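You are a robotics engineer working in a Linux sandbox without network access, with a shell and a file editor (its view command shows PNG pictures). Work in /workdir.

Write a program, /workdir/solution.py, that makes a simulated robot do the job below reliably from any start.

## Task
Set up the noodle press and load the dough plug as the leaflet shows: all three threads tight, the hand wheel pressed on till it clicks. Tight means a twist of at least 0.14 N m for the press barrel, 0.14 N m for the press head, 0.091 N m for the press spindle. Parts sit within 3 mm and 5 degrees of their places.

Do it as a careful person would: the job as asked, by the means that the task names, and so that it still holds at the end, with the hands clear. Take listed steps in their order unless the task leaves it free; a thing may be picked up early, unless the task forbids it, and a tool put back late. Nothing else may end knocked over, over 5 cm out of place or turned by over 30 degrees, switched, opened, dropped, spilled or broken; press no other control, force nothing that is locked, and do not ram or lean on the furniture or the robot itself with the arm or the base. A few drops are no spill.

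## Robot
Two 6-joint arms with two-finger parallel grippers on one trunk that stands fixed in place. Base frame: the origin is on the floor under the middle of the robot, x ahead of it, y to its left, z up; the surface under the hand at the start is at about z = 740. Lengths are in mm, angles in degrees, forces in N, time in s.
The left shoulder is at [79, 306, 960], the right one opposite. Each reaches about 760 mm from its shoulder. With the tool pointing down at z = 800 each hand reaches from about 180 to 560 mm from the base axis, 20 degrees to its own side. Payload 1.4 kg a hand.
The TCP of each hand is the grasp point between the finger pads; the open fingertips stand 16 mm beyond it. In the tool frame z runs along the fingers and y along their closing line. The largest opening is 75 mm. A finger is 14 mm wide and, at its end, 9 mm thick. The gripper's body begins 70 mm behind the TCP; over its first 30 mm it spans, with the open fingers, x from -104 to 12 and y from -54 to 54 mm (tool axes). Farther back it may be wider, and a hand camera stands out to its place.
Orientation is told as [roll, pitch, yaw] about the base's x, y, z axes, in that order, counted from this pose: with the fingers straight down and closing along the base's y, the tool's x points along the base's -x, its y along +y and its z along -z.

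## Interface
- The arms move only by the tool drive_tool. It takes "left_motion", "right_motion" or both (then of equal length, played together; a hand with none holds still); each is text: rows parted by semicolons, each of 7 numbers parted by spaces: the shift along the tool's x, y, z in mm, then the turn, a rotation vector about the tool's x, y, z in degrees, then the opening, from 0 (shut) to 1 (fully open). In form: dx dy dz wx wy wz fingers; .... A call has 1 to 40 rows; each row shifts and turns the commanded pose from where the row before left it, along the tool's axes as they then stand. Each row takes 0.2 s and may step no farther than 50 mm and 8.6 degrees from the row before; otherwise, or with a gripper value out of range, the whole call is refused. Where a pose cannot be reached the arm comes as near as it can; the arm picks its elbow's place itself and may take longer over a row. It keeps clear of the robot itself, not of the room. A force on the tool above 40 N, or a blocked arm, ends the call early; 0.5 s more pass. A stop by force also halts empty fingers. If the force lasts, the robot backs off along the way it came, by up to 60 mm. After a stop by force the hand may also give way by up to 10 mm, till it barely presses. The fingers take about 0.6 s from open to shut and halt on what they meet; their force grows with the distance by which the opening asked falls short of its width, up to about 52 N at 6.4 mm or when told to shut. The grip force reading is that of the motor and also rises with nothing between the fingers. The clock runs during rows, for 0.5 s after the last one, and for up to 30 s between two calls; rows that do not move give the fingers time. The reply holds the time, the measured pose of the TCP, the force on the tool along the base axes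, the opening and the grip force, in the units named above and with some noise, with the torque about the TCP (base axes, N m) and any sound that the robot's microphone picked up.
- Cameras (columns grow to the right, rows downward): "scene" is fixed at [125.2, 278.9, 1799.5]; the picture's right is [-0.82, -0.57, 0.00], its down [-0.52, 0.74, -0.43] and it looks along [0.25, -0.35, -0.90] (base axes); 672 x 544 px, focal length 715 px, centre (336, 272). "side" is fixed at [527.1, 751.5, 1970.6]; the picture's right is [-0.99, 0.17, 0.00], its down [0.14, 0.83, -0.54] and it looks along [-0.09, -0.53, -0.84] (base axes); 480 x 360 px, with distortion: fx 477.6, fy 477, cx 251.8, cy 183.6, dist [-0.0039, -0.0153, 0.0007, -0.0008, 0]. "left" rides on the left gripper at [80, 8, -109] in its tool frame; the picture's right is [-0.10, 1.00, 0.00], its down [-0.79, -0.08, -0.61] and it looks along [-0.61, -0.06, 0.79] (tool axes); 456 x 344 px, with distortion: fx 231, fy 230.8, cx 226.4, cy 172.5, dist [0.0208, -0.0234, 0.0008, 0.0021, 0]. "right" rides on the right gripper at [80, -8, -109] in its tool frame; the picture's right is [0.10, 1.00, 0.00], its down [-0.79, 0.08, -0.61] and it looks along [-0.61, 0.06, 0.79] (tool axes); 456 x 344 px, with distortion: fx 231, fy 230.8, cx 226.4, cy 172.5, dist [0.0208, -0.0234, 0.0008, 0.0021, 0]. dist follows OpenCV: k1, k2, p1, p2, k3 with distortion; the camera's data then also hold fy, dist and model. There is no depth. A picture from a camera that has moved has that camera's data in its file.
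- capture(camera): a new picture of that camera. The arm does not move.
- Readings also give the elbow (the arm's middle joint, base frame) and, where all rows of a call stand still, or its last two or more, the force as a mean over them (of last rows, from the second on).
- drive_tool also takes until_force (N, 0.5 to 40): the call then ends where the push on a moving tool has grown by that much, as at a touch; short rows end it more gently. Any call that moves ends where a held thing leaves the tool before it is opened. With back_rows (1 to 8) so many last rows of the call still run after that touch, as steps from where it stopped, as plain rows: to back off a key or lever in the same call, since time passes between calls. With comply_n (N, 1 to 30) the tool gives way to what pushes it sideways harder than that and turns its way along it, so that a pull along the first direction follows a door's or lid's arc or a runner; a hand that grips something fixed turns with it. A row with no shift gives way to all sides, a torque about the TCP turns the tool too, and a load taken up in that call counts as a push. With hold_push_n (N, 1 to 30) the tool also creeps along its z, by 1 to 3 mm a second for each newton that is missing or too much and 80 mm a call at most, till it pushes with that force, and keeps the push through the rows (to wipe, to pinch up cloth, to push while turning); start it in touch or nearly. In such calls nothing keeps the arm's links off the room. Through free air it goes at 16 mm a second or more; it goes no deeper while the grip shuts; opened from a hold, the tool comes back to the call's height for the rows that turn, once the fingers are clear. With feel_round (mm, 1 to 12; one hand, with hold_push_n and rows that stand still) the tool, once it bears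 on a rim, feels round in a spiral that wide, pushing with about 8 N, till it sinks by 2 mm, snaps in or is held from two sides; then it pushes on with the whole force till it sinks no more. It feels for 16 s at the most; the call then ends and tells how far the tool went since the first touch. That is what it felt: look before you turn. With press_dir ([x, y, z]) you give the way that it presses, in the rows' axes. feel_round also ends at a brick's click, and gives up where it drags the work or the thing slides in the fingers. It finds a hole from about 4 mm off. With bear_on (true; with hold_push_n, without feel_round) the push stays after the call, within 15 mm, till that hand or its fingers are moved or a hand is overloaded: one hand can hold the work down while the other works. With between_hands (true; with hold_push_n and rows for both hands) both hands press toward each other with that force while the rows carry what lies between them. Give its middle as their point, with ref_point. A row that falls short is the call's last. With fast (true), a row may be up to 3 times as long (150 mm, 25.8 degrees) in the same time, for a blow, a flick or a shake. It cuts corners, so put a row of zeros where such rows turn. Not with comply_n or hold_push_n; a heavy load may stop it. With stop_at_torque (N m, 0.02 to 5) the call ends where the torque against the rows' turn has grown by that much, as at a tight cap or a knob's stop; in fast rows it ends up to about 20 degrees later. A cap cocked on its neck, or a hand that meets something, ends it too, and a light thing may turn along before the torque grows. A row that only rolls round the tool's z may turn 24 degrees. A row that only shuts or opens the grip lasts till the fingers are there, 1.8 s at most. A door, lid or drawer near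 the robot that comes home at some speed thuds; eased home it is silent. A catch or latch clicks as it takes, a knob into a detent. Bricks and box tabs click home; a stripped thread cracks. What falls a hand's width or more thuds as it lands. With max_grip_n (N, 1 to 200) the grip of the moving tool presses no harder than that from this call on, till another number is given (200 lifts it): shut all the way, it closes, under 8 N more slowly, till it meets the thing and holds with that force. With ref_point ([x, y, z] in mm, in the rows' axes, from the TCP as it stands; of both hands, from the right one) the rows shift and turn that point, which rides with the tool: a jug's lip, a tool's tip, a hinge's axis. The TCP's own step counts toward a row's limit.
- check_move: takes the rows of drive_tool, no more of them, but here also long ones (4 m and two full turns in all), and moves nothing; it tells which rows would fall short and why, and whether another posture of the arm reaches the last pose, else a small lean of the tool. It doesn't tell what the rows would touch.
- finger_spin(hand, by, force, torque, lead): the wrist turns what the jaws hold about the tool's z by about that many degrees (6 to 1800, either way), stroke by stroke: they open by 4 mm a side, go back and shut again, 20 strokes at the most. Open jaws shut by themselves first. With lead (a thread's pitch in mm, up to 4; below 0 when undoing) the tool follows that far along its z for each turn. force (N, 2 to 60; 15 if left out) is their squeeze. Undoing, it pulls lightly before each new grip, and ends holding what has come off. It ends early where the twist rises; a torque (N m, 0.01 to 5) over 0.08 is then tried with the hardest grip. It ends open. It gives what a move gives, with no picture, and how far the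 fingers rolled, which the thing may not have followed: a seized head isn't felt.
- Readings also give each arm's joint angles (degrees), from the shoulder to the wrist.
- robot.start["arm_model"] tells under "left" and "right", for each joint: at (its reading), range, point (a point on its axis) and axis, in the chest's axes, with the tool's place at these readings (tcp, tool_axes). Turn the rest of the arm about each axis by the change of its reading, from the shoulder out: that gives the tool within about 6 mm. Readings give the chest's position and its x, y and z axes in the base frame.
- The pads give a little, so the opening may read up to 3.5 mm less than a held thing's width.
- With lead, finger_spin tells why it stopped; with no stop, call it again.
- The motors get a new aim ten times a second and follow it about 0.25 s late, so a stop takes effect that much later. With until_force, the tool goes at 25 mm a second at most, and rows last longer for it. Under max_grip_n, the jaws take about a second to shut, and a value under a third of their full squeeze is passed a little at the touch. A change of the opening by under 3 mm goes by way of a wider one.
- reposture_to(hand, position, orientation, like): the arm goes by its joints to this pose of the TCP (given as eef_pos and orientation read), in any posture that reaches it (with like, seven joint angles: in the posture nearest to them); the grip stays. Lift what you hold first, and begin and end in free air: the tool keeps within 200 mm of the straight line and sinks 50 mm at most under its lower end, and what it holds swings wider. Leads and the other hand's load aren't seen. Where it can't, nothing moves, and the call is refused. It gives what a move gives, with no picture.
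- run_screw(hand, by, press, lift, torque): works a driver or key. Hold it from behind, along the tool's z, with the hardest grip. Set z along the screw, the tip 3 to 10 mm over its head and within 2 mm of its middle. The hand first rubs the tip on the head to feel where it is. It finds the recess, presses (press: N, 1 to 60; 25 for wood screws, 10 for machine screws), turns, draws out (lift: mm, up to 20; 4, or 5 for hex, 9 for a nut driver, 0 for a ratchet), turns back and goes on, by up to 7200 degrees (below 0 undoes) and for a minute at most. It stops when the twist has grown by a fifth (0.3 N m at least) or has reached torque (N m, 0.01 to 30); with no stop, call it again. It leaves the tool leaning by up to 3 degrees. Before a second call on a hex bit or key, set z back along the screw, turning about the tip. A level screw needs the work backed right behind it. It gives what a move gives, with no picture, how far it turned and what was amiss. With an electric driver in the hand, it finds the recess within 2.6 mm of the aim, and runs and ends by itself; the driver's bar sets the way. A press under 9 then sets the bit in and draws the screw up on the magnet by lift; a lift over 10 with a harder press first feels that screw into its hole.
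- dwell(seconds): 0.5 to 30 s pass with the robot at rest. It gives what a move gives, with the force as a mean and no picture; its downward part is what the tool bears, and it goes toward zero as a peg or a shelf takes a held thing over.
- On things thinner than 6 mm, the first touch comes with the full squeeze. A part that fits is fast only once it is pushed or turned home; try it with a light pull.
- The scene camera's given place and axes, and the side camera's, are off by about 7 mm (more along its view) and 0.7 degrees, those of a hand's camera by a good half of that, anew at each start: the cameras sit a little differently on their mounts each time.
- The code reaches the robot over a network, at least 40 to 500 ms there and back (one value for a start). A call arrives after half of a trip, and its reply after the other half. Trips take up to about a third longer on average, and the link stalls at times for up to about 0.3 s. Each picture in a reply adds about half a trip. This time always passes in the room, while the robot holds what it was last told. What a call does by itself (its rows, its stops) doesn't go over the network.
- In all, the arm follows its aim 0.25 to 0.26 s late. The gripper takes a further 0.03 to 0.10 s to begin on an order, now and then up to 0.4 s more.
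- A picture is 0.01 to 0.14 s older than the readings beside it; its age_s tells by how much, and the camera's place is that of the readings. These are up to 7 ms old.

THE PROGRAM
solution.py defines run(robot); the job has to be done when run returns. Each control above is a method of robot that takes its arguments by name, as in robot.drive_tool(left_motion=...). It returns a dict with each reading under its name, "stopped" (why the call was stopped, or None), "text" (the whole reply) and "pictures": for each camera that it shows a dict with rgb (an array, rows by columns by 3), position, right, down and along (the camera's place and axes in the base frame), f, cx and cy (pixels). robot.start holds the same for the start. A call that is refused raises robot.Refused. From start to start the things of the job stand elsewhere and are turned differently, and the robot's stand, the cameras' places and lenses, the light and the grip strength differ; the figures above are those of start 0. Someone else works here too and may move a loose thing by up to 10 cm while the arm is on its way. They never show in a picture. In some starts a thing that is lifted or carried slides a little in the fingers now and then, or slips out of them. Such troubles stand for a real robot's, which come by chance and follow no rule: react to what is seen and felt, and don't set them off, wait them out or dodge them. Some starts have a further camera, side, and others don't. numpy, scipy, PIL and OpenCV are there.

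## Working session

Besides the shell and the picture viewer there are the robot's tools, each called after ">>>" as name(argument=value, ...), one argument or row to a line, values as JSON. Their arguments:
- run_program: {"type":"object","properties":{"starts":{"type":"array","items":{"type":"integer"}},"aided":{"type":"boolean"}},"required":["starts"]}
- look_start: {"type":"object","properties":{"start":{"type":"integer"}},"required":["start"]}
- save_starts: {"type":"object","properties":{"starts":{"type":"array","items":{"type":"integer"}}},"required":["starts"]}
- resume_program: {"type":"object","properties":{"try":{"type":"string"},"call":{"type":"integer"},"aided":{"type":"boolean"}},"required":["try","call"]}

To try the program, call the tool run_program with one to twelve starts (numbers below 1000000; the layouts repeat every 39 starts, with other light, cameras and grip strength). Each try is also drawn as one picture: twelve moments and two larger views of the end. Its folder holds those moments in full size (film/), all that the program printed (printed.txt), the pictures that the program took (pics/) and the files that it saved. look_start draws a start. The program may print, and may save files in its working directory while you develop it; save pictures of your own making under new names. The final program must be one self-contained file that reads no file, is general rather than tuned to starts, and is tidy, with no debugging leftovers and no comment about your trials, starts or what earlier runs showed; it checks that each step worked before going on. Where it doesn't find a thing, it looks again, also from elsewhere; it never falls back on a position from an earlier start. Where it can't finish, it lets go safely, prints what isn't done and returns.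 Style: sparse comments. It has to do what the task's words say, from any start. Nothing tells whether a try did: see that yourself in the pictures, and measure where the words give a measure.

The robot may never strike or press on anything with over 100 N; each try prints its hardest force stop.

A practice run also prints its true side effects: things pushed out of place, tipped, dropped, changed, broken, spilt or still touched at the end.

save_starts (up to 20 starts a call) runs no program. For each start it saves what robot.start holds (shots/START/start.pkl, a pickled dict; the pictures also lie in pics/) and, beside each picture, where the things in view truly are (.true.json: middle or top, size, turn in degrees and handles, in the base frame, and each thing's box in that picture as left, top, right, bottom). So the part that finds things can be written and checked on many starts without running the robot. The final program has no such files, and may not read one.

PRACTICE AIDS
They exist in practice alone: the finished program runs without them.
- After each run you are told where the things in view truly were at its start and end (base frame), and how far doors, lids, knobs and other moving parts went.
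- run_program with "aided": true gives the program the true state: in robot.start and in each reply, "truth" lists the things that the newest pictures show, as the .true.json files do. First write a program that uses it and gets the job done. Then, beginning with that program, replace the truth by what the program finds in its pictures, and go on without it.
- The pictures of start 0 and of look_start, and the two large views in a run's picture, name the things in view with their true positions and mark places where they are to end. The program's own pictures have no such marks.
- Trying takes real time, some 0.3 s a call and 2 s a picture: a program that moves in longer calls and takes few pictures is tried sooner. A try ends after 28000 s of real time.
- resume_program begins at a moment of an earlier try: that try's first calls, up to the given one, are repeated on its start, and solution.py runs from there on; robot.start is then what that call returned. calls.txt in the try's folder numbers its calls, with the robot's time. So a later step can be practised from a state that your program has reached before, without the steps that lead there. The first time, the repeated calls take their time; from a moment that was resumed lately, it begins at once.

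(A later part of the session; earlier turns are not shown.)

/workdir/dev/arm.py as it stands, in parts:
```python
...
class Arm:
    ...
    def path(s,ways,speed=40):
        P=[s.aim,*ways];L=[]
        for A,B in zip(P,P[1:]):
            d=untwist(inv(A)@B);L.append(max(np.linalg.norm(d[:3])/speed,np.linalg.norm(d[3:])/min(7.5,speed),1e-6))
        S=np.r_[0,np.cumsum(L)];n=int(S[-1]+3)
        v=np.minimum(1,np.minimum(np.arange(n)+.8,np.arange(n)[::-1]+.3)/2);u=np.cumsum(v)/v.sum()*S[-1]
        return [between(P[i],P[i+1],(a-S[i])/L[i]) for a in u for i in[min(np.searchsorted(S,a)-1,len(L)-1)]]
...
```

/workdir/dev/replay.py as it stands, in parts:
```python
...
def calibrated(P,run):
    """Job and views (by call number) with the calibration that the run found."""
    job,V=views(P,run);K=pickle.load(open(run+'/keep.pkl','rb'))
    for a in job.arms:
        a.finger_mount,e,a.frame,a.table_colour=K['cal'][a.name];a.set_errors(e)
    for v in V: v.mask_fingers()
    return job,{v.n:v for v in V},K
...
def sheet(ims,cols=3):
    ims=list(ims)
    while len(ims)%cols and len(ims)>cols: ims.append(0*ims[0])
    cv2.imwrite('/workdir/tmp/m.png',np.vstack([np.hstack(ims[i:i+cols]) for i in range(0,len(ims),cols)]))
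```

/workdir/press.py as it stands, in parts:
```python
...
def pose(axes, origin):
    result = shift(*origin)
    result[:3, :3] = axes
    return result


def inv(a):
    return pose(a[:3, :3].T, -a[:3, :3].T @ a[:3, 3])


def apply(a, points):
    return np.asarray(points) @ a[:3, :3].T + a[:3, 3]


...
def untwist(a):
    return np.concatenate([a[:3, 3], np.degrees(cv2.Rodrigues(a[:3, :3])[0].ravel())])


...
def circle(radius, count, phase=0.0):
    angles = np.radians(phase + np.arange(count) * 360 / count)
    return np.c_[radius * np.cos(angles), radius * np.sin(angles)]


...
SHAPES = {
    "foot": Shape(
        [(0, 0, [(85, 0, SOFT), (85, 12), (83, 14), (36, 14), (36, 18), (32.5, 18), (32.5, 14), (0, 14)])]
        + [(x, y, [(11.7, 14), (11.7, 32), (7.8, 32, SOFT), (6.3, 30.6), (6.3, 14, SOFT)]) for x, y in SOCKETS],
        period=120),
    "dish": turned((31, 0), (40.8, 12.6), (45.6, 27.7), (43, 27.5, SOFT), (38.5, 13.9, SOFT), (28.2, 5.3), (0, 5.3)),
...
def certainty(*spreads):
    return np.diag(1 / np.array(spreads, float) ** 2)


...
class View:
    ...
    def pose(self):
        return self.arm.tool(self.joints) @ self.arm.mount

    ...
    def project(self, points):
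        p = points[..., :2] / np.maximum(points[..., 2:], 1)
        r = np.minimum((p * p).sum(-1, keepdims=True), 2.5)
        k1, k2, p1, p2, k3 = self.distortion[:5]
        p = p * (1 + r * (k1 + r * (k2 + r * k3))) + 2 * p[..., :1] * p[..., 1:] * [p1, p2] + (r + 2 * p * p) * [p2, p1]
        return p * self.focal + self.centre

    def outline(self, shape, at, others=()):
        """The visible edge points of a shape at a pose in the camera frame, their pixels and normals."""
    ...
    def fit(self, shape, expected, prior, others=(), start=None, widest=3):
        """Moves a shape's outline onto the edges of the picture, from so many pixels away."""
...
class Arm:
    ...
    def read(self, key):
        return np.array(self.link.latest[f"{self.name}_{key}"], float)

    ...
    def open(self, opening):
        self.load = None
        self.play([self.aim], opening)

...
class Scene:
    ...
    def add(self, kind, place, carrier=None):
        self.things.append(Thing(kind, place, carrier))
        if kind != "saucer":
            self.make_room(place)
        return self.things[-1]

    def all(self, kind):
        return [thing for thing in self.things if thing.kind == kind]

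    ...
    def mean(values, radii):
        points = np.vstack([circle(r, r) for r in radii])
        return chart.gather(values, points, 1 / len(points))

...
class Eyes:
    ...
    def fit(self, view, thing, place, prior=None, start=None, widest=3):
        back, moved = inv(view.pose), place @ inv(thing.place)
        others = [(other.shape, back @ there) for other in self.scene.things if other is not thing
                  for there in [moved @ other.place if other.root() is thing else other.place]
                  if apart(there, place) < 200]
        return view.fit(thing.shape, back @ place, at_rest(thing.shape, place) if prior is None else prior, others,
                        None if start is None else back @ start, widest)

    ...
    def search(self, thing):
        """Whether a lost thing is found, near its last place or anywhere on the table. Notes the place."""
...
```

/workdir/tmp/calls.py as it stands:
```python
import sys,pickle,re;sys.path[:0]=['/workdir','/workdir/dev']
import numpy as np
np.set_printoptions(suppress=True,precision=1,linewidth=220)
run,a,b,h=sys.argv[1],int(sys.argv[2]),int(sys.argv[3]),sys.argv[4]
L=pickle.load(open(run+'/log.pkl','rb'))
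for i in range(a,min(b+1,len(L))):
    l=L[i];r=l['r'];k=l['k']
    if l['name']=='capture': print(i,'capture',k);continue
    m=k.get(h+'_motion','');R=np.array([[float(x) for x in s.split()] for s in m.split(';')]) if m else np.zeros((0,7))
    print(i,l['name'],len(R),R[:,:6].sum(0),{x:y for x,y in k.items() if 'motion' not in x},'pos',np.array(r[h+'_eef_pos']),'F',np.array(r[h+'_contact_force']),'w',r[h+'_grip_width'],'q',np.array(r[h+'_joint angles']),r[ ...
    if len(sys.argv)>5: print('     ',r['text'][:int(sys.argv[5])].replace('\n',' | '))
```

```bash
cd /workdir && head -3 runs/034_start15/trace.txt | cut -c1-250; head -3 runs/034_start22/trace.txt | cut -c1-250; grep "^      piston" runs/034_start22/trace.txt; python tmp/calls.py runs/034_start15 284 290 left 60; cat > tmp/v.py <<'E'
import sys;sys.path[:0]=['/workdir','/workdir/dev']
import press as P,numpy as np,replay,cv2
ims=[]
for a in sys.argv[1:]:
    run,ns=a.split(':');job,V,K=replay.calibrated(P,'runs/'+run.replace('_','_start'))
    for n in map(int,ns.split(',')):
        v=V[n];im=cv2.resize((255*(v.rgb[:,:,::-1]/255)**.75).astype(np.uint8),None,fx=1.4,fy=1.4,interpolation=cv2.INTER_CUBIC);seen=set()
        for f in K['fits']:
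            if f[0]==n and f[1] not in seen:
                seen.add(f[1])
                for u,w in v.outline(P.SHAPES[f[1]],f[3])[1]: cv2.circle(im,(int((u+.5)*1.4),int((w+.5)*1.4)),1,(0,255,0),-1)
        cv2.putText(im,run+' %d'%n,(5,18),0,.6,(0,255,255),2);ims.append(im)
replay.sheet(ims,3)
E
python tmp/v.py 034_4:250,252,279 034_15:280,284,312
```

```text
  35   55.7   calibrate right n13 [2 2 7 6 8 5 8 2 0 8 2 4 4] [-0.0 0.7 0.9 4.8 -0.6 4.0 0.2 -0.2 0.4 0.5 0.2 -0.8 -0.3 -1.0 0.0 -0.1 -0.2 -0.3 -0.0 0.0 0.0]
  70  117.7   calibrate left n13 [26 175 27 55 141 18 20 11 70 8 8 11 7] [-0.1 -0.1 0.7 -1.2 -0.1 0.1 0.3 -0.7 0.8 -0.1 0.0 16.7 0.8 -0.2 -0.0 -0.3 1.8 0.4 -0.2 -0.4 -0.3]
 128  260.4   prepare cpu61 leaflet [622.0 -47.5 740.0] y0 l0.0
  35   69.6   calibrate right n12 [2 5 1 6 1 4 4 8 4 2 2 2] [-0.0 0.5 0.9 3.4 -1.3 4.8 -0.2 -0.0 0.4 0.3 0.3 1.2 -0.1 -1.1 -0.0 0.4 0.7 0.5 -0.1 0.0 -0.0]
  70  143.4   calibrate left n10 [4 4 4 6 4 1 1 4 5 6] [0.0 0.2 0.8 -0.5 1.3 3.1 0.1 0.1 0.2 -0.1 -0.1 1.1 0.1 -0.9 -0.0 -0.5 0.5 0.1 -0.2 -0.0 0.0]
  70  143.4   prepare cpu38 leaflet [472.0 -42.5 740.0] y0 l0.0
      piston [155.8 -244.6 740.0] y-0 l0.0 true[176 -251 740] t0 err[-20.2 6.4 0.0]
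284 capture {'camera': 'left'}
285 drive_tool 6 [-0.3 -1.1 26.7  0.1 -0.1  0.1] {} pos [378.9 321.6 755.1] F [-5.3 -0.4  9. ] w 64.6 q [ -3.7  25.1   0.  132.1   3.8  93.1  10.5] 
      t: 566.7 | left_eef_pos: [378.9, 321.6, 755.1] | left_orientatio
286 drive_tool 1 [0. 0. 0. 0. 0. 0.] {} pos [378.9 321.6 755.1] F [-5.1 -1.5  8. ] w 64.6 q [ -3.7  25.1   0.  132.1   3.8  93.1  10.5] 
      t: 567.5 | left_eef_pos: [378.9, 321.6, 755.1] | left_orientatio
287 drive_tool 7 [  1.    0.2 -32.2  -0.    0.1   0. ] {} pos [371.6 319.6 776.1] F [ 2.2  0.6 -1.2] w 64.7 q [ -3.4  19.6   0.  133.5   7.5  93.1  10.7] 
      t: 569.6 | left_eef_pos: [371.6, 319.6, 776.1] | left_orientatio
288 drive_tool 10 [  2.2  -8.2  -9.1 -10.    0.1 -28.3] {} pos [369.2 310.8 784. ] F [ 1.1 -0.8 -1. ] w 64.7 q [ -0.5  19.1   0.  130.8  15.8 102.8  42.4] 
      t: 572.5 | left_eef_pos: [369.2, 310.8, 784.0] | left_orientatio
289 capture {'camera': 'left'}
290 drive_tool 5 [-1.3 -2.5 15.7  0.1 -0.1  0. ] {} pos [375.  312.2 772.3] F [-0.1 -0.1  0.5] w 64.7 q [ -0.7  22.1   0.  130.2  13.2 102.8  42.2] 
      t: 574.4 | left_eef_pos: [375.0, 312.2, 772.3] | left_orientatio
```

View /workdir/tmp/m.png

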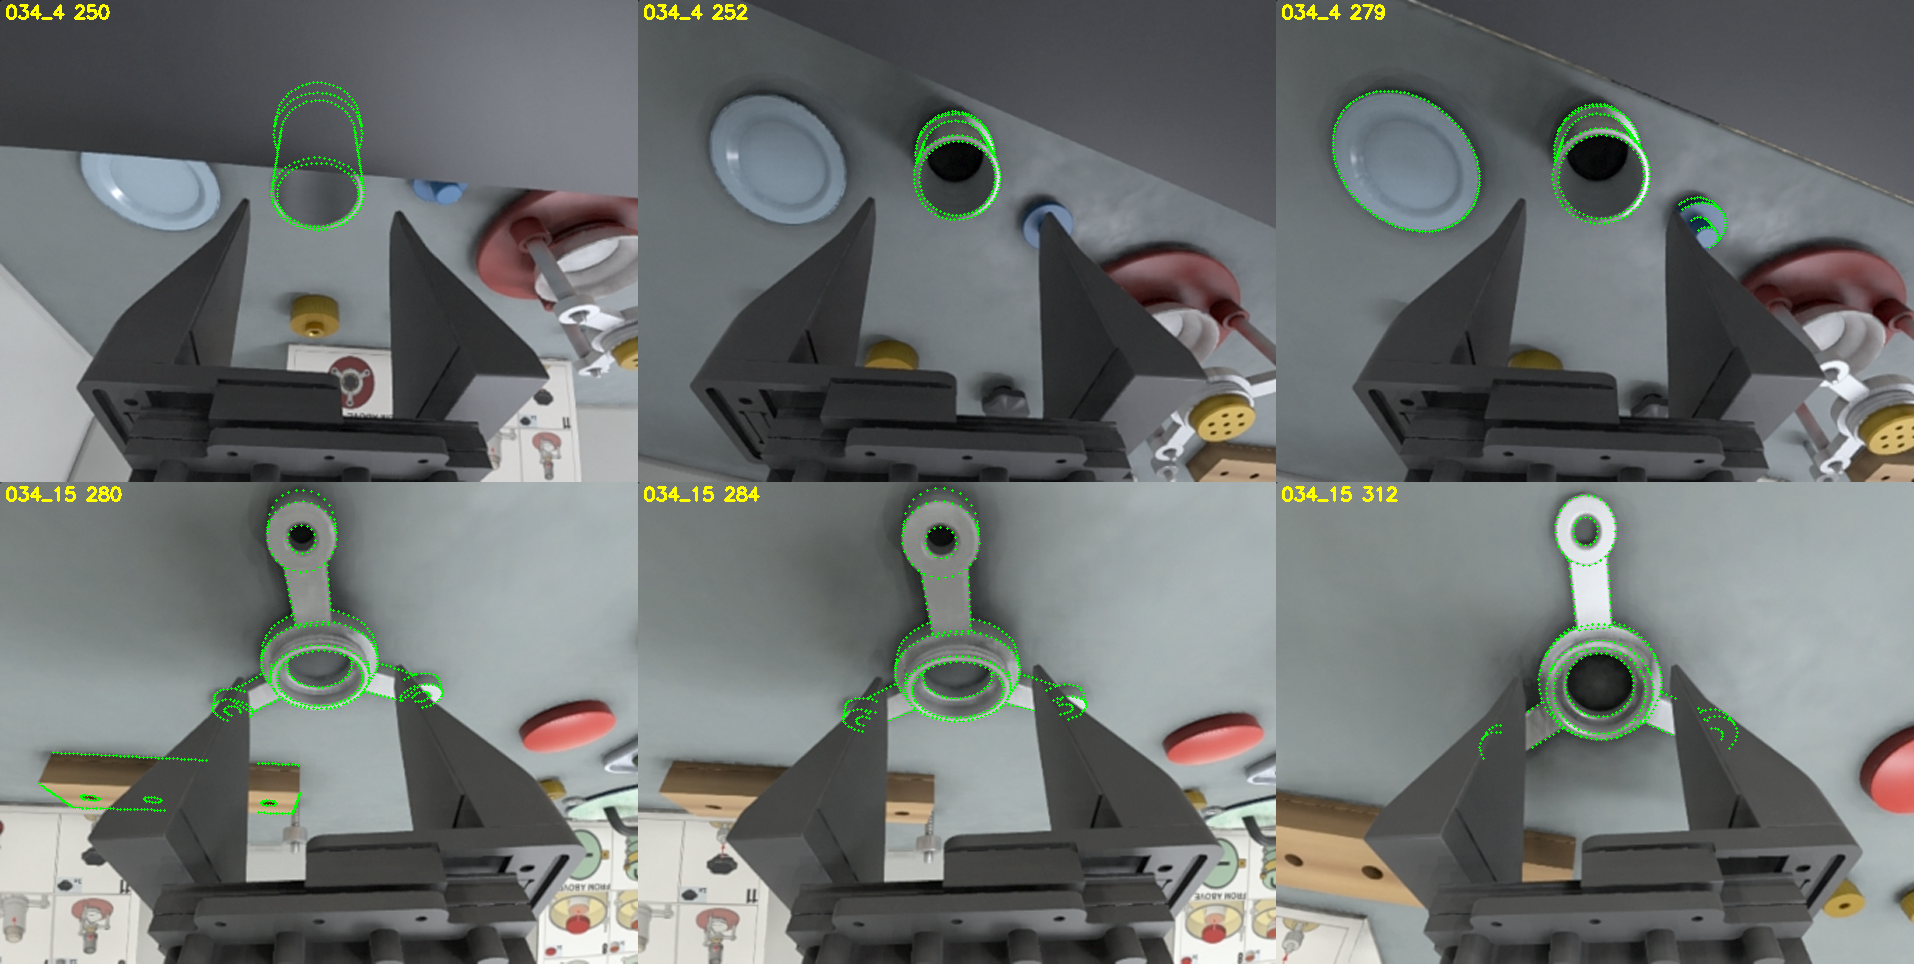

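```bash
cd /workdir && cat > tmp/mt.py <<'E'
import sys,glob;sys.path[:0]=['/workdir','/workdir/dev']
import press as P,numpy as np,replay,cv2
np.set_printoptions(suppress=True,precision=2,linewidth=200)
ims=[]
for run in sorted(glob.glob('runs/03[24]_start*')):
    job,V,K=replay.calibrated(P,run)
    for a in job.arms:
        vs=[v for v in V.values() if v.arm is a][:8]
        at=P.inv(a.finger_mount);q=[v.fit(v.fingers,at,P.certainty(*[.01]*6),widest=.7).quality for v in vs]
        print(run[5:],a.name,P.untwist(a.given_mount@at),'q %.2f'%np.mean(q), P.untwist(P.inv(a.given_mount)@a.finger_mount)[3:])
        if run.endswith('034_start15'):
            for v in vs[:2]+vs[4:5]:
                im=cv2.resize((255*(v.rgb[:,:,::-1]/255)**.6).astype(np.uint8),None,fx=1.4,fy=1.4,interpolation=cv2.INTER_CUBIC)
                for u,w in v.outline(v.fingers,at)[1]: cv2.circle(im,(int((u+.5)*1.4),int((w+.5)*1.4)),1,(0,255,0),-1)
                ims.append(im)
replay.sheet(ims,3)
E
python tmp/mt.py
```

```text
032_start0 right [-1.82  5.17  1.82  0.25  0.05  0.5 ] q 0.90 [-0.07  0.5  -0.25]
032_start0 left [-3.79 -0.53  6.47  0.21 -0.08  0.13] q 0.90 [0.1  0.24 0.02]
032_start1 right [-2.75 -0.79 -1.05  0.18 -0.26  0.09] q 0.89 [0.25 0.22 0.05]
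032_start1 left [-1.51  1.8  -0.29 -0.07  0.05  0.54] q 0.90 [-0.06  0.28 -0.46]
032_start10 right [-8.33 -0.5  13.67  0.19 -0.01  0.2 ] q 0.90 [-0.01  0.27 -0.05]
032_start10 left [ 1.9   2.33 -1.5  -0.24  0.26 -0.24] q 0.90 [-0.28 -0.32  0.06]
032_start11 right [ 0.7   0.31  1.63  0.08  0.14 -0.08] q 0.90 [-0.15  0.    0.1 ]
032_start11 left [ 2.06 -1.72  0.54 -0.04  0.53  0.17] q 0.90 [-0.53  0.12 -0.13]
032_start12 right [ 7.48  2.63 -2.89  0.02  0.18  0.03] q 0.91 [-0.18  0.02 -0.02]
032_start12 left [-1.46 -1.37 -0.28 -0.04  0.08  0.12] q 0.90 [-0.08  0.05 -0.12]
032_start13 right [ 0.32 -1.67 -0.96  0.56 -0.25 -0.18] q 0.90 [0.19 0.35 0.5 ]
032_start13 left [-4.77 -0.45  6.83  0.17  0.02  0.19] q 0.90 [-0.    0.25 -0.05]
032_start2 right [-5.46  4.89  3.23  0.31  0.37 -0.02] q 0.90 [-0.4   0.21  0.18]
032_start2 left [ 0.65 -1.36 -3.81 -0.12 -0.09 -0.35] q 0.91 [ 0.07 -0.31  0.2 ]
032_start4 right [ 0.21  2.69 -2.71  0.16 -0.19  0.01] q 0.90 [0.17 0.15 0.1 ]
032_start4 left [-3.32  0.55 -2.8   0.   -0.3   0.21] q 0.90 [ 0.3   0.11 -0.18]
032_start6 right [-3.32  3.71  7.45  0.11  0.04  0.05] q 0.91 [-0.05  0.11  0.03]
032_start6 left [-4.96 -3.36  4.33  0.16 -0.06  0.03] q 0.91 [0.08 0.14 0.07]
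032_start7 right [-0.04 -2.27 -2.49 -0.04  0.41 -0.08] q 0.90 [-0.4  -0.11  0.01]
032_start7 left [-0.86 -3.8   2.52  0.02  0.16 -0.03] q 0.90 [-0.16  0.01  0.04]
032_start8 right [-5.04 -0.39  8.44  0.05  0.36  0.18] q 0.91 [-0.36  0.12 -0.14]
032_start8 left [-1.22  0.96  2.28 -0.03  0.04  0.21] q 0.90 [-0.04  0.11 -0.18]
032_start9 right [-6.31  0.    6.4  -0.41 -0.09  0.15] q 0.90 [ 0.13 -0.23 -0.36]
032_start9 left [ 4.64 -0.82 -7.34  0.19 -0.07  0.2 ] q 0.91 [ 0.09  0.27 -0.05]
034_start1 right [-2.74 -0.79 -1.07  0.19 -0.27  0.1 ] q 0.89 [0.25 0.23 0.05]
034_start1 left [-1.52  1.8  -0.27 -0.07  0.05  0.54] q 0.90 [-0.05  0.28 -0.46]
034_start13 right [ 0.31 -1.68 -0.95  0.57 -0.26 -0.18] q 0.90 [0.2  0.35 0.5 ]
034_start13 left [-4.78 -0.44  6.86  0.18  0.02  0.21] q 0.90 [-0.01  0.27 -0.06]
034_start14 right [-1.3  -0.69 -0.91  0.04  0.48  0.53] q 0.90 [-0.48  0.32 -0.43]
034_start14 left [1.81 0.9  5.74 0.03 0.45 0.09] q 0.90 [-0.44  0.11 -0.02]
034_start15 right [-3.48  0.53  4.39  0.16  0.18 -0.02] q 0.91 [-0.2  0.1  0.1]
034_start15 left [ -2.     1.24 -14.63   0.81   1.16   0.27] q 0.35 [-1.08  0.89  0.34]
034_start16 right [-7.12  0.39  3.93  0.26  0.54 -0.14] q 0.90 [-0.56  0.08  0.24]
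034_start16 left [-3.31 -1.14  3.42 -0.05  0.3   0.12] q 0.89 [-0.3   0.05 -0.11]
034_start17 right [ 0.06  3.59 -1.    0.43 -0.04  0.07] q 0.91 [-0.    0.39  0.21]
034_start17 left [ 2.31  1.01 -3.97  0.04  0.62 -0.02] q 0.90 [-0.61  0.07  0.07]
034_start18 right [ 0.97 -5.26 -3.77 -0.1  -0.43  0.22] q 0.90 [ 0.44  0.09 -0.21]
034_start18 left [-3.26 -3.8   1.49  0.07 -0.14  0.06] q 0.91 [ 0.15  0.08 -0.02]
034_start19 right [-2.93 -4.46  3.81  0.59  0.17 -0.05] q 0.91 [-0.22  0.42  0.39]
034_start19 left [-3.31  2.59  9.15 -0.22  0.14  0.15] q 0.90 [-0.16 -0.07 -0.25]
034_start22 right [-4.48 -1.7   1.08  0.07  0.07  0.06] q 0.91 [-0.07  0.09 -0.01]
034_start22 left [ 3.25 -1.52 -3.67  0.7   0.4  -0.46] q 0.91 [-0.33  0.3   0.82]
034_start4 right [ 0.21  2.69 -2.72  0.17 -0.19  0.02] q 0.90 [0.17 0.16 0.1 ]
034_start4 left [-3.33  0.55 -2.78 -0.   -0.3   0.2 ] q 0.91 [ 0.3   0.1  -0.18]
034_start8 right [-5.04 -0.39  8.44  0.05  0.37  0.18] q 0.91 [-0.37  0.12 -0.14]
034_start8 left [-1.22  0.97  2.29 -0.02  0.05  0.22] q 0.90 [-0.05  0.12 -0.18]
034_start9 right [-6.31  0.    6.4  -0.42 -0.08  0.14] q 0.90 [ 0.13 -0.23 -0.36]
034_start9 left [ 4.64 -0.83 -7.34  0.18 -0.08  0.19] q 0.91 [ 0.09  0.26 -0.04]
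```

View /workdir/tmp/m.png

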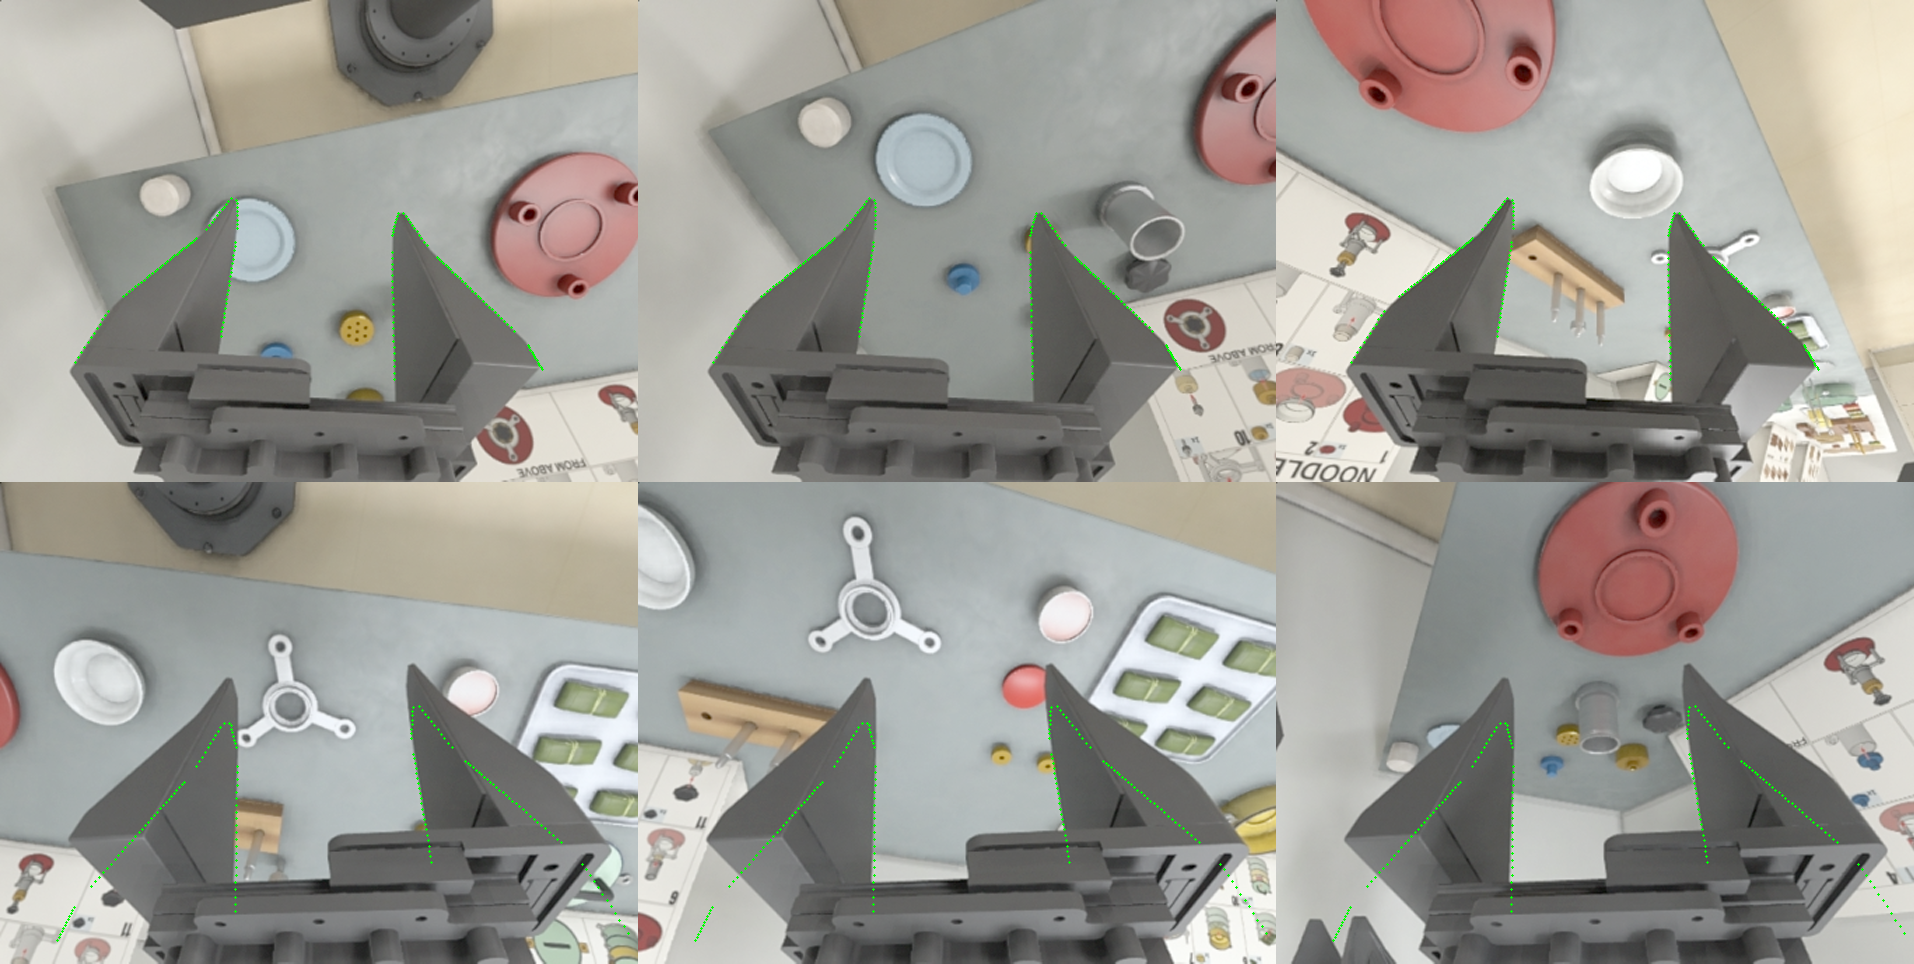

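```bash
cd /workdir && cat > tmp/plat.py <<'E'
import sys,glob,re;sys.path[:0]=['/workdir','/workdir/dev']
import press as P,numpy as np,replay,cv2
np.set_printoptions(suppress=True,precision=1,linewidth=200)
for run in sorted(glob.glob('runs/034_start*')):
    job,V,K=replay.calibrated(P,run);err=re.search(r'foot .*err\[(.*)\]',open(run+'/trace.txt').read())[1]
    out=[]
    for z in (857,795):
      xs=np.arange(125,200,.5);acc=0*xs;n=0
      for v in V.values():
        c=v.pose[:3,3]
        if (z==857)!=(c[0]<150) or c[2]<870 or 150<c[0]<175: continue
        ys=np.arange(-440,440,4.);pts=np.stack(np.broadcast_arrays(xs[:,None],ys,z),-1);s=P.apply(P.inv(v.pose),pts);px=v.project(s)
        ok=((px>3)&(px<v.size-4)).all(-1).all(0)&(s[...,2]>20).all(0)
        if ok.sum()<10: continue
        g=cv2.remap(v.image,np.float32(px[:,ok]),None,cv2.INTER_LINEAR).mean(-1);d=np.median(np.gradient(g,axis=0),1)
        if d.max()>3: out.append((z,v.arm.name[0],xs[d.argmax()]))
    print(run[8:],err,[(z,h,np.median([o[2] for o in out if o[:2]==(z,h)]),len([o for o in out if o[:2]==(z,h)])) for z in (857,795) for h in 'rl' if any(o[:2]==(z,h) for o in out)],'chest',job.link.latest.get('chest position'))
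E
python tmp/plat.py 2>&1 | sed 's/np.float64//g'
```

```text
_start1 -0.2 -4.8 0.0 [(795, 'r', (165.0), 13), (795, 'l', (157.5), 7)] chest [0.1, 0.0, 959.9]
_start13 2.7 -10.8 0.0 [(795, 'r', (168.0), 7), (795, 'l', (161.5), 2)] chest [0.3, 0.1, 960.0]
_start14 2.9 -4.0 0.0 [(795, 'r', (166.0), 7), (795, 'l', (165.25), 6)] chest [-0.0, 0.0, 960.0]
_start15 -26.3 4.9 0.0 [(795, 'r', (136.5), 3), (795, 'l', (136.0), 5)] chest [-0.0, 0.1, 960.1]
_start16 2.0 -0.7 0.0 [(857, 'l', (164.5), 2), (795, 'r', (164.0), 4), (795, 'l', (162.0), 11)] chest [-0.1, 0.0, 960.0]
_start17 2.5 -2.4 0.0 [(795, 'r', (166.5), 11), (795, 'l', (164.5), 11)] chest [0.0, -0.1, 960.0]
_start18 13.7 -3.6 0.0 [(795, 'r', (181.5), 5), (795, 'l', (165.5), 1)] chest [0.0, 0.2, 959.9]
_start19 1.2 -0.8 0.0 [(795, 'r', (162.5), 11), (795, 'l', (164.0), 15)] chest [0.1, 0.0, 959.9]
_start22 -19.1 6.4 0.0 [(857, 'r', (145.0), 11), (857, 'l', (145.5), 5), (795, 'r', (144.0), 13), (795, 'l', (143.0), 5)] chest [0.0, -0.0, 960.0]
_start4 5.4 6.6 0.0 [(795, 'r', (166.75), 14), (795, 'l', (171.5), 19)] chest [0.1, -0.1, 959.9]
_start8 -9.6 -1.0 0.0 [(795, 'r', (151.5), 13), (795, 'l', (150.5), 3)] chest [0.1, 0.1, 960.1]
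_start9 -10.5 3.6 0.0 [(795, 'r', (150.0), 1), (795, 'l', (151.5), 4)] chest [-0.0, 0.0, 959.9]
```

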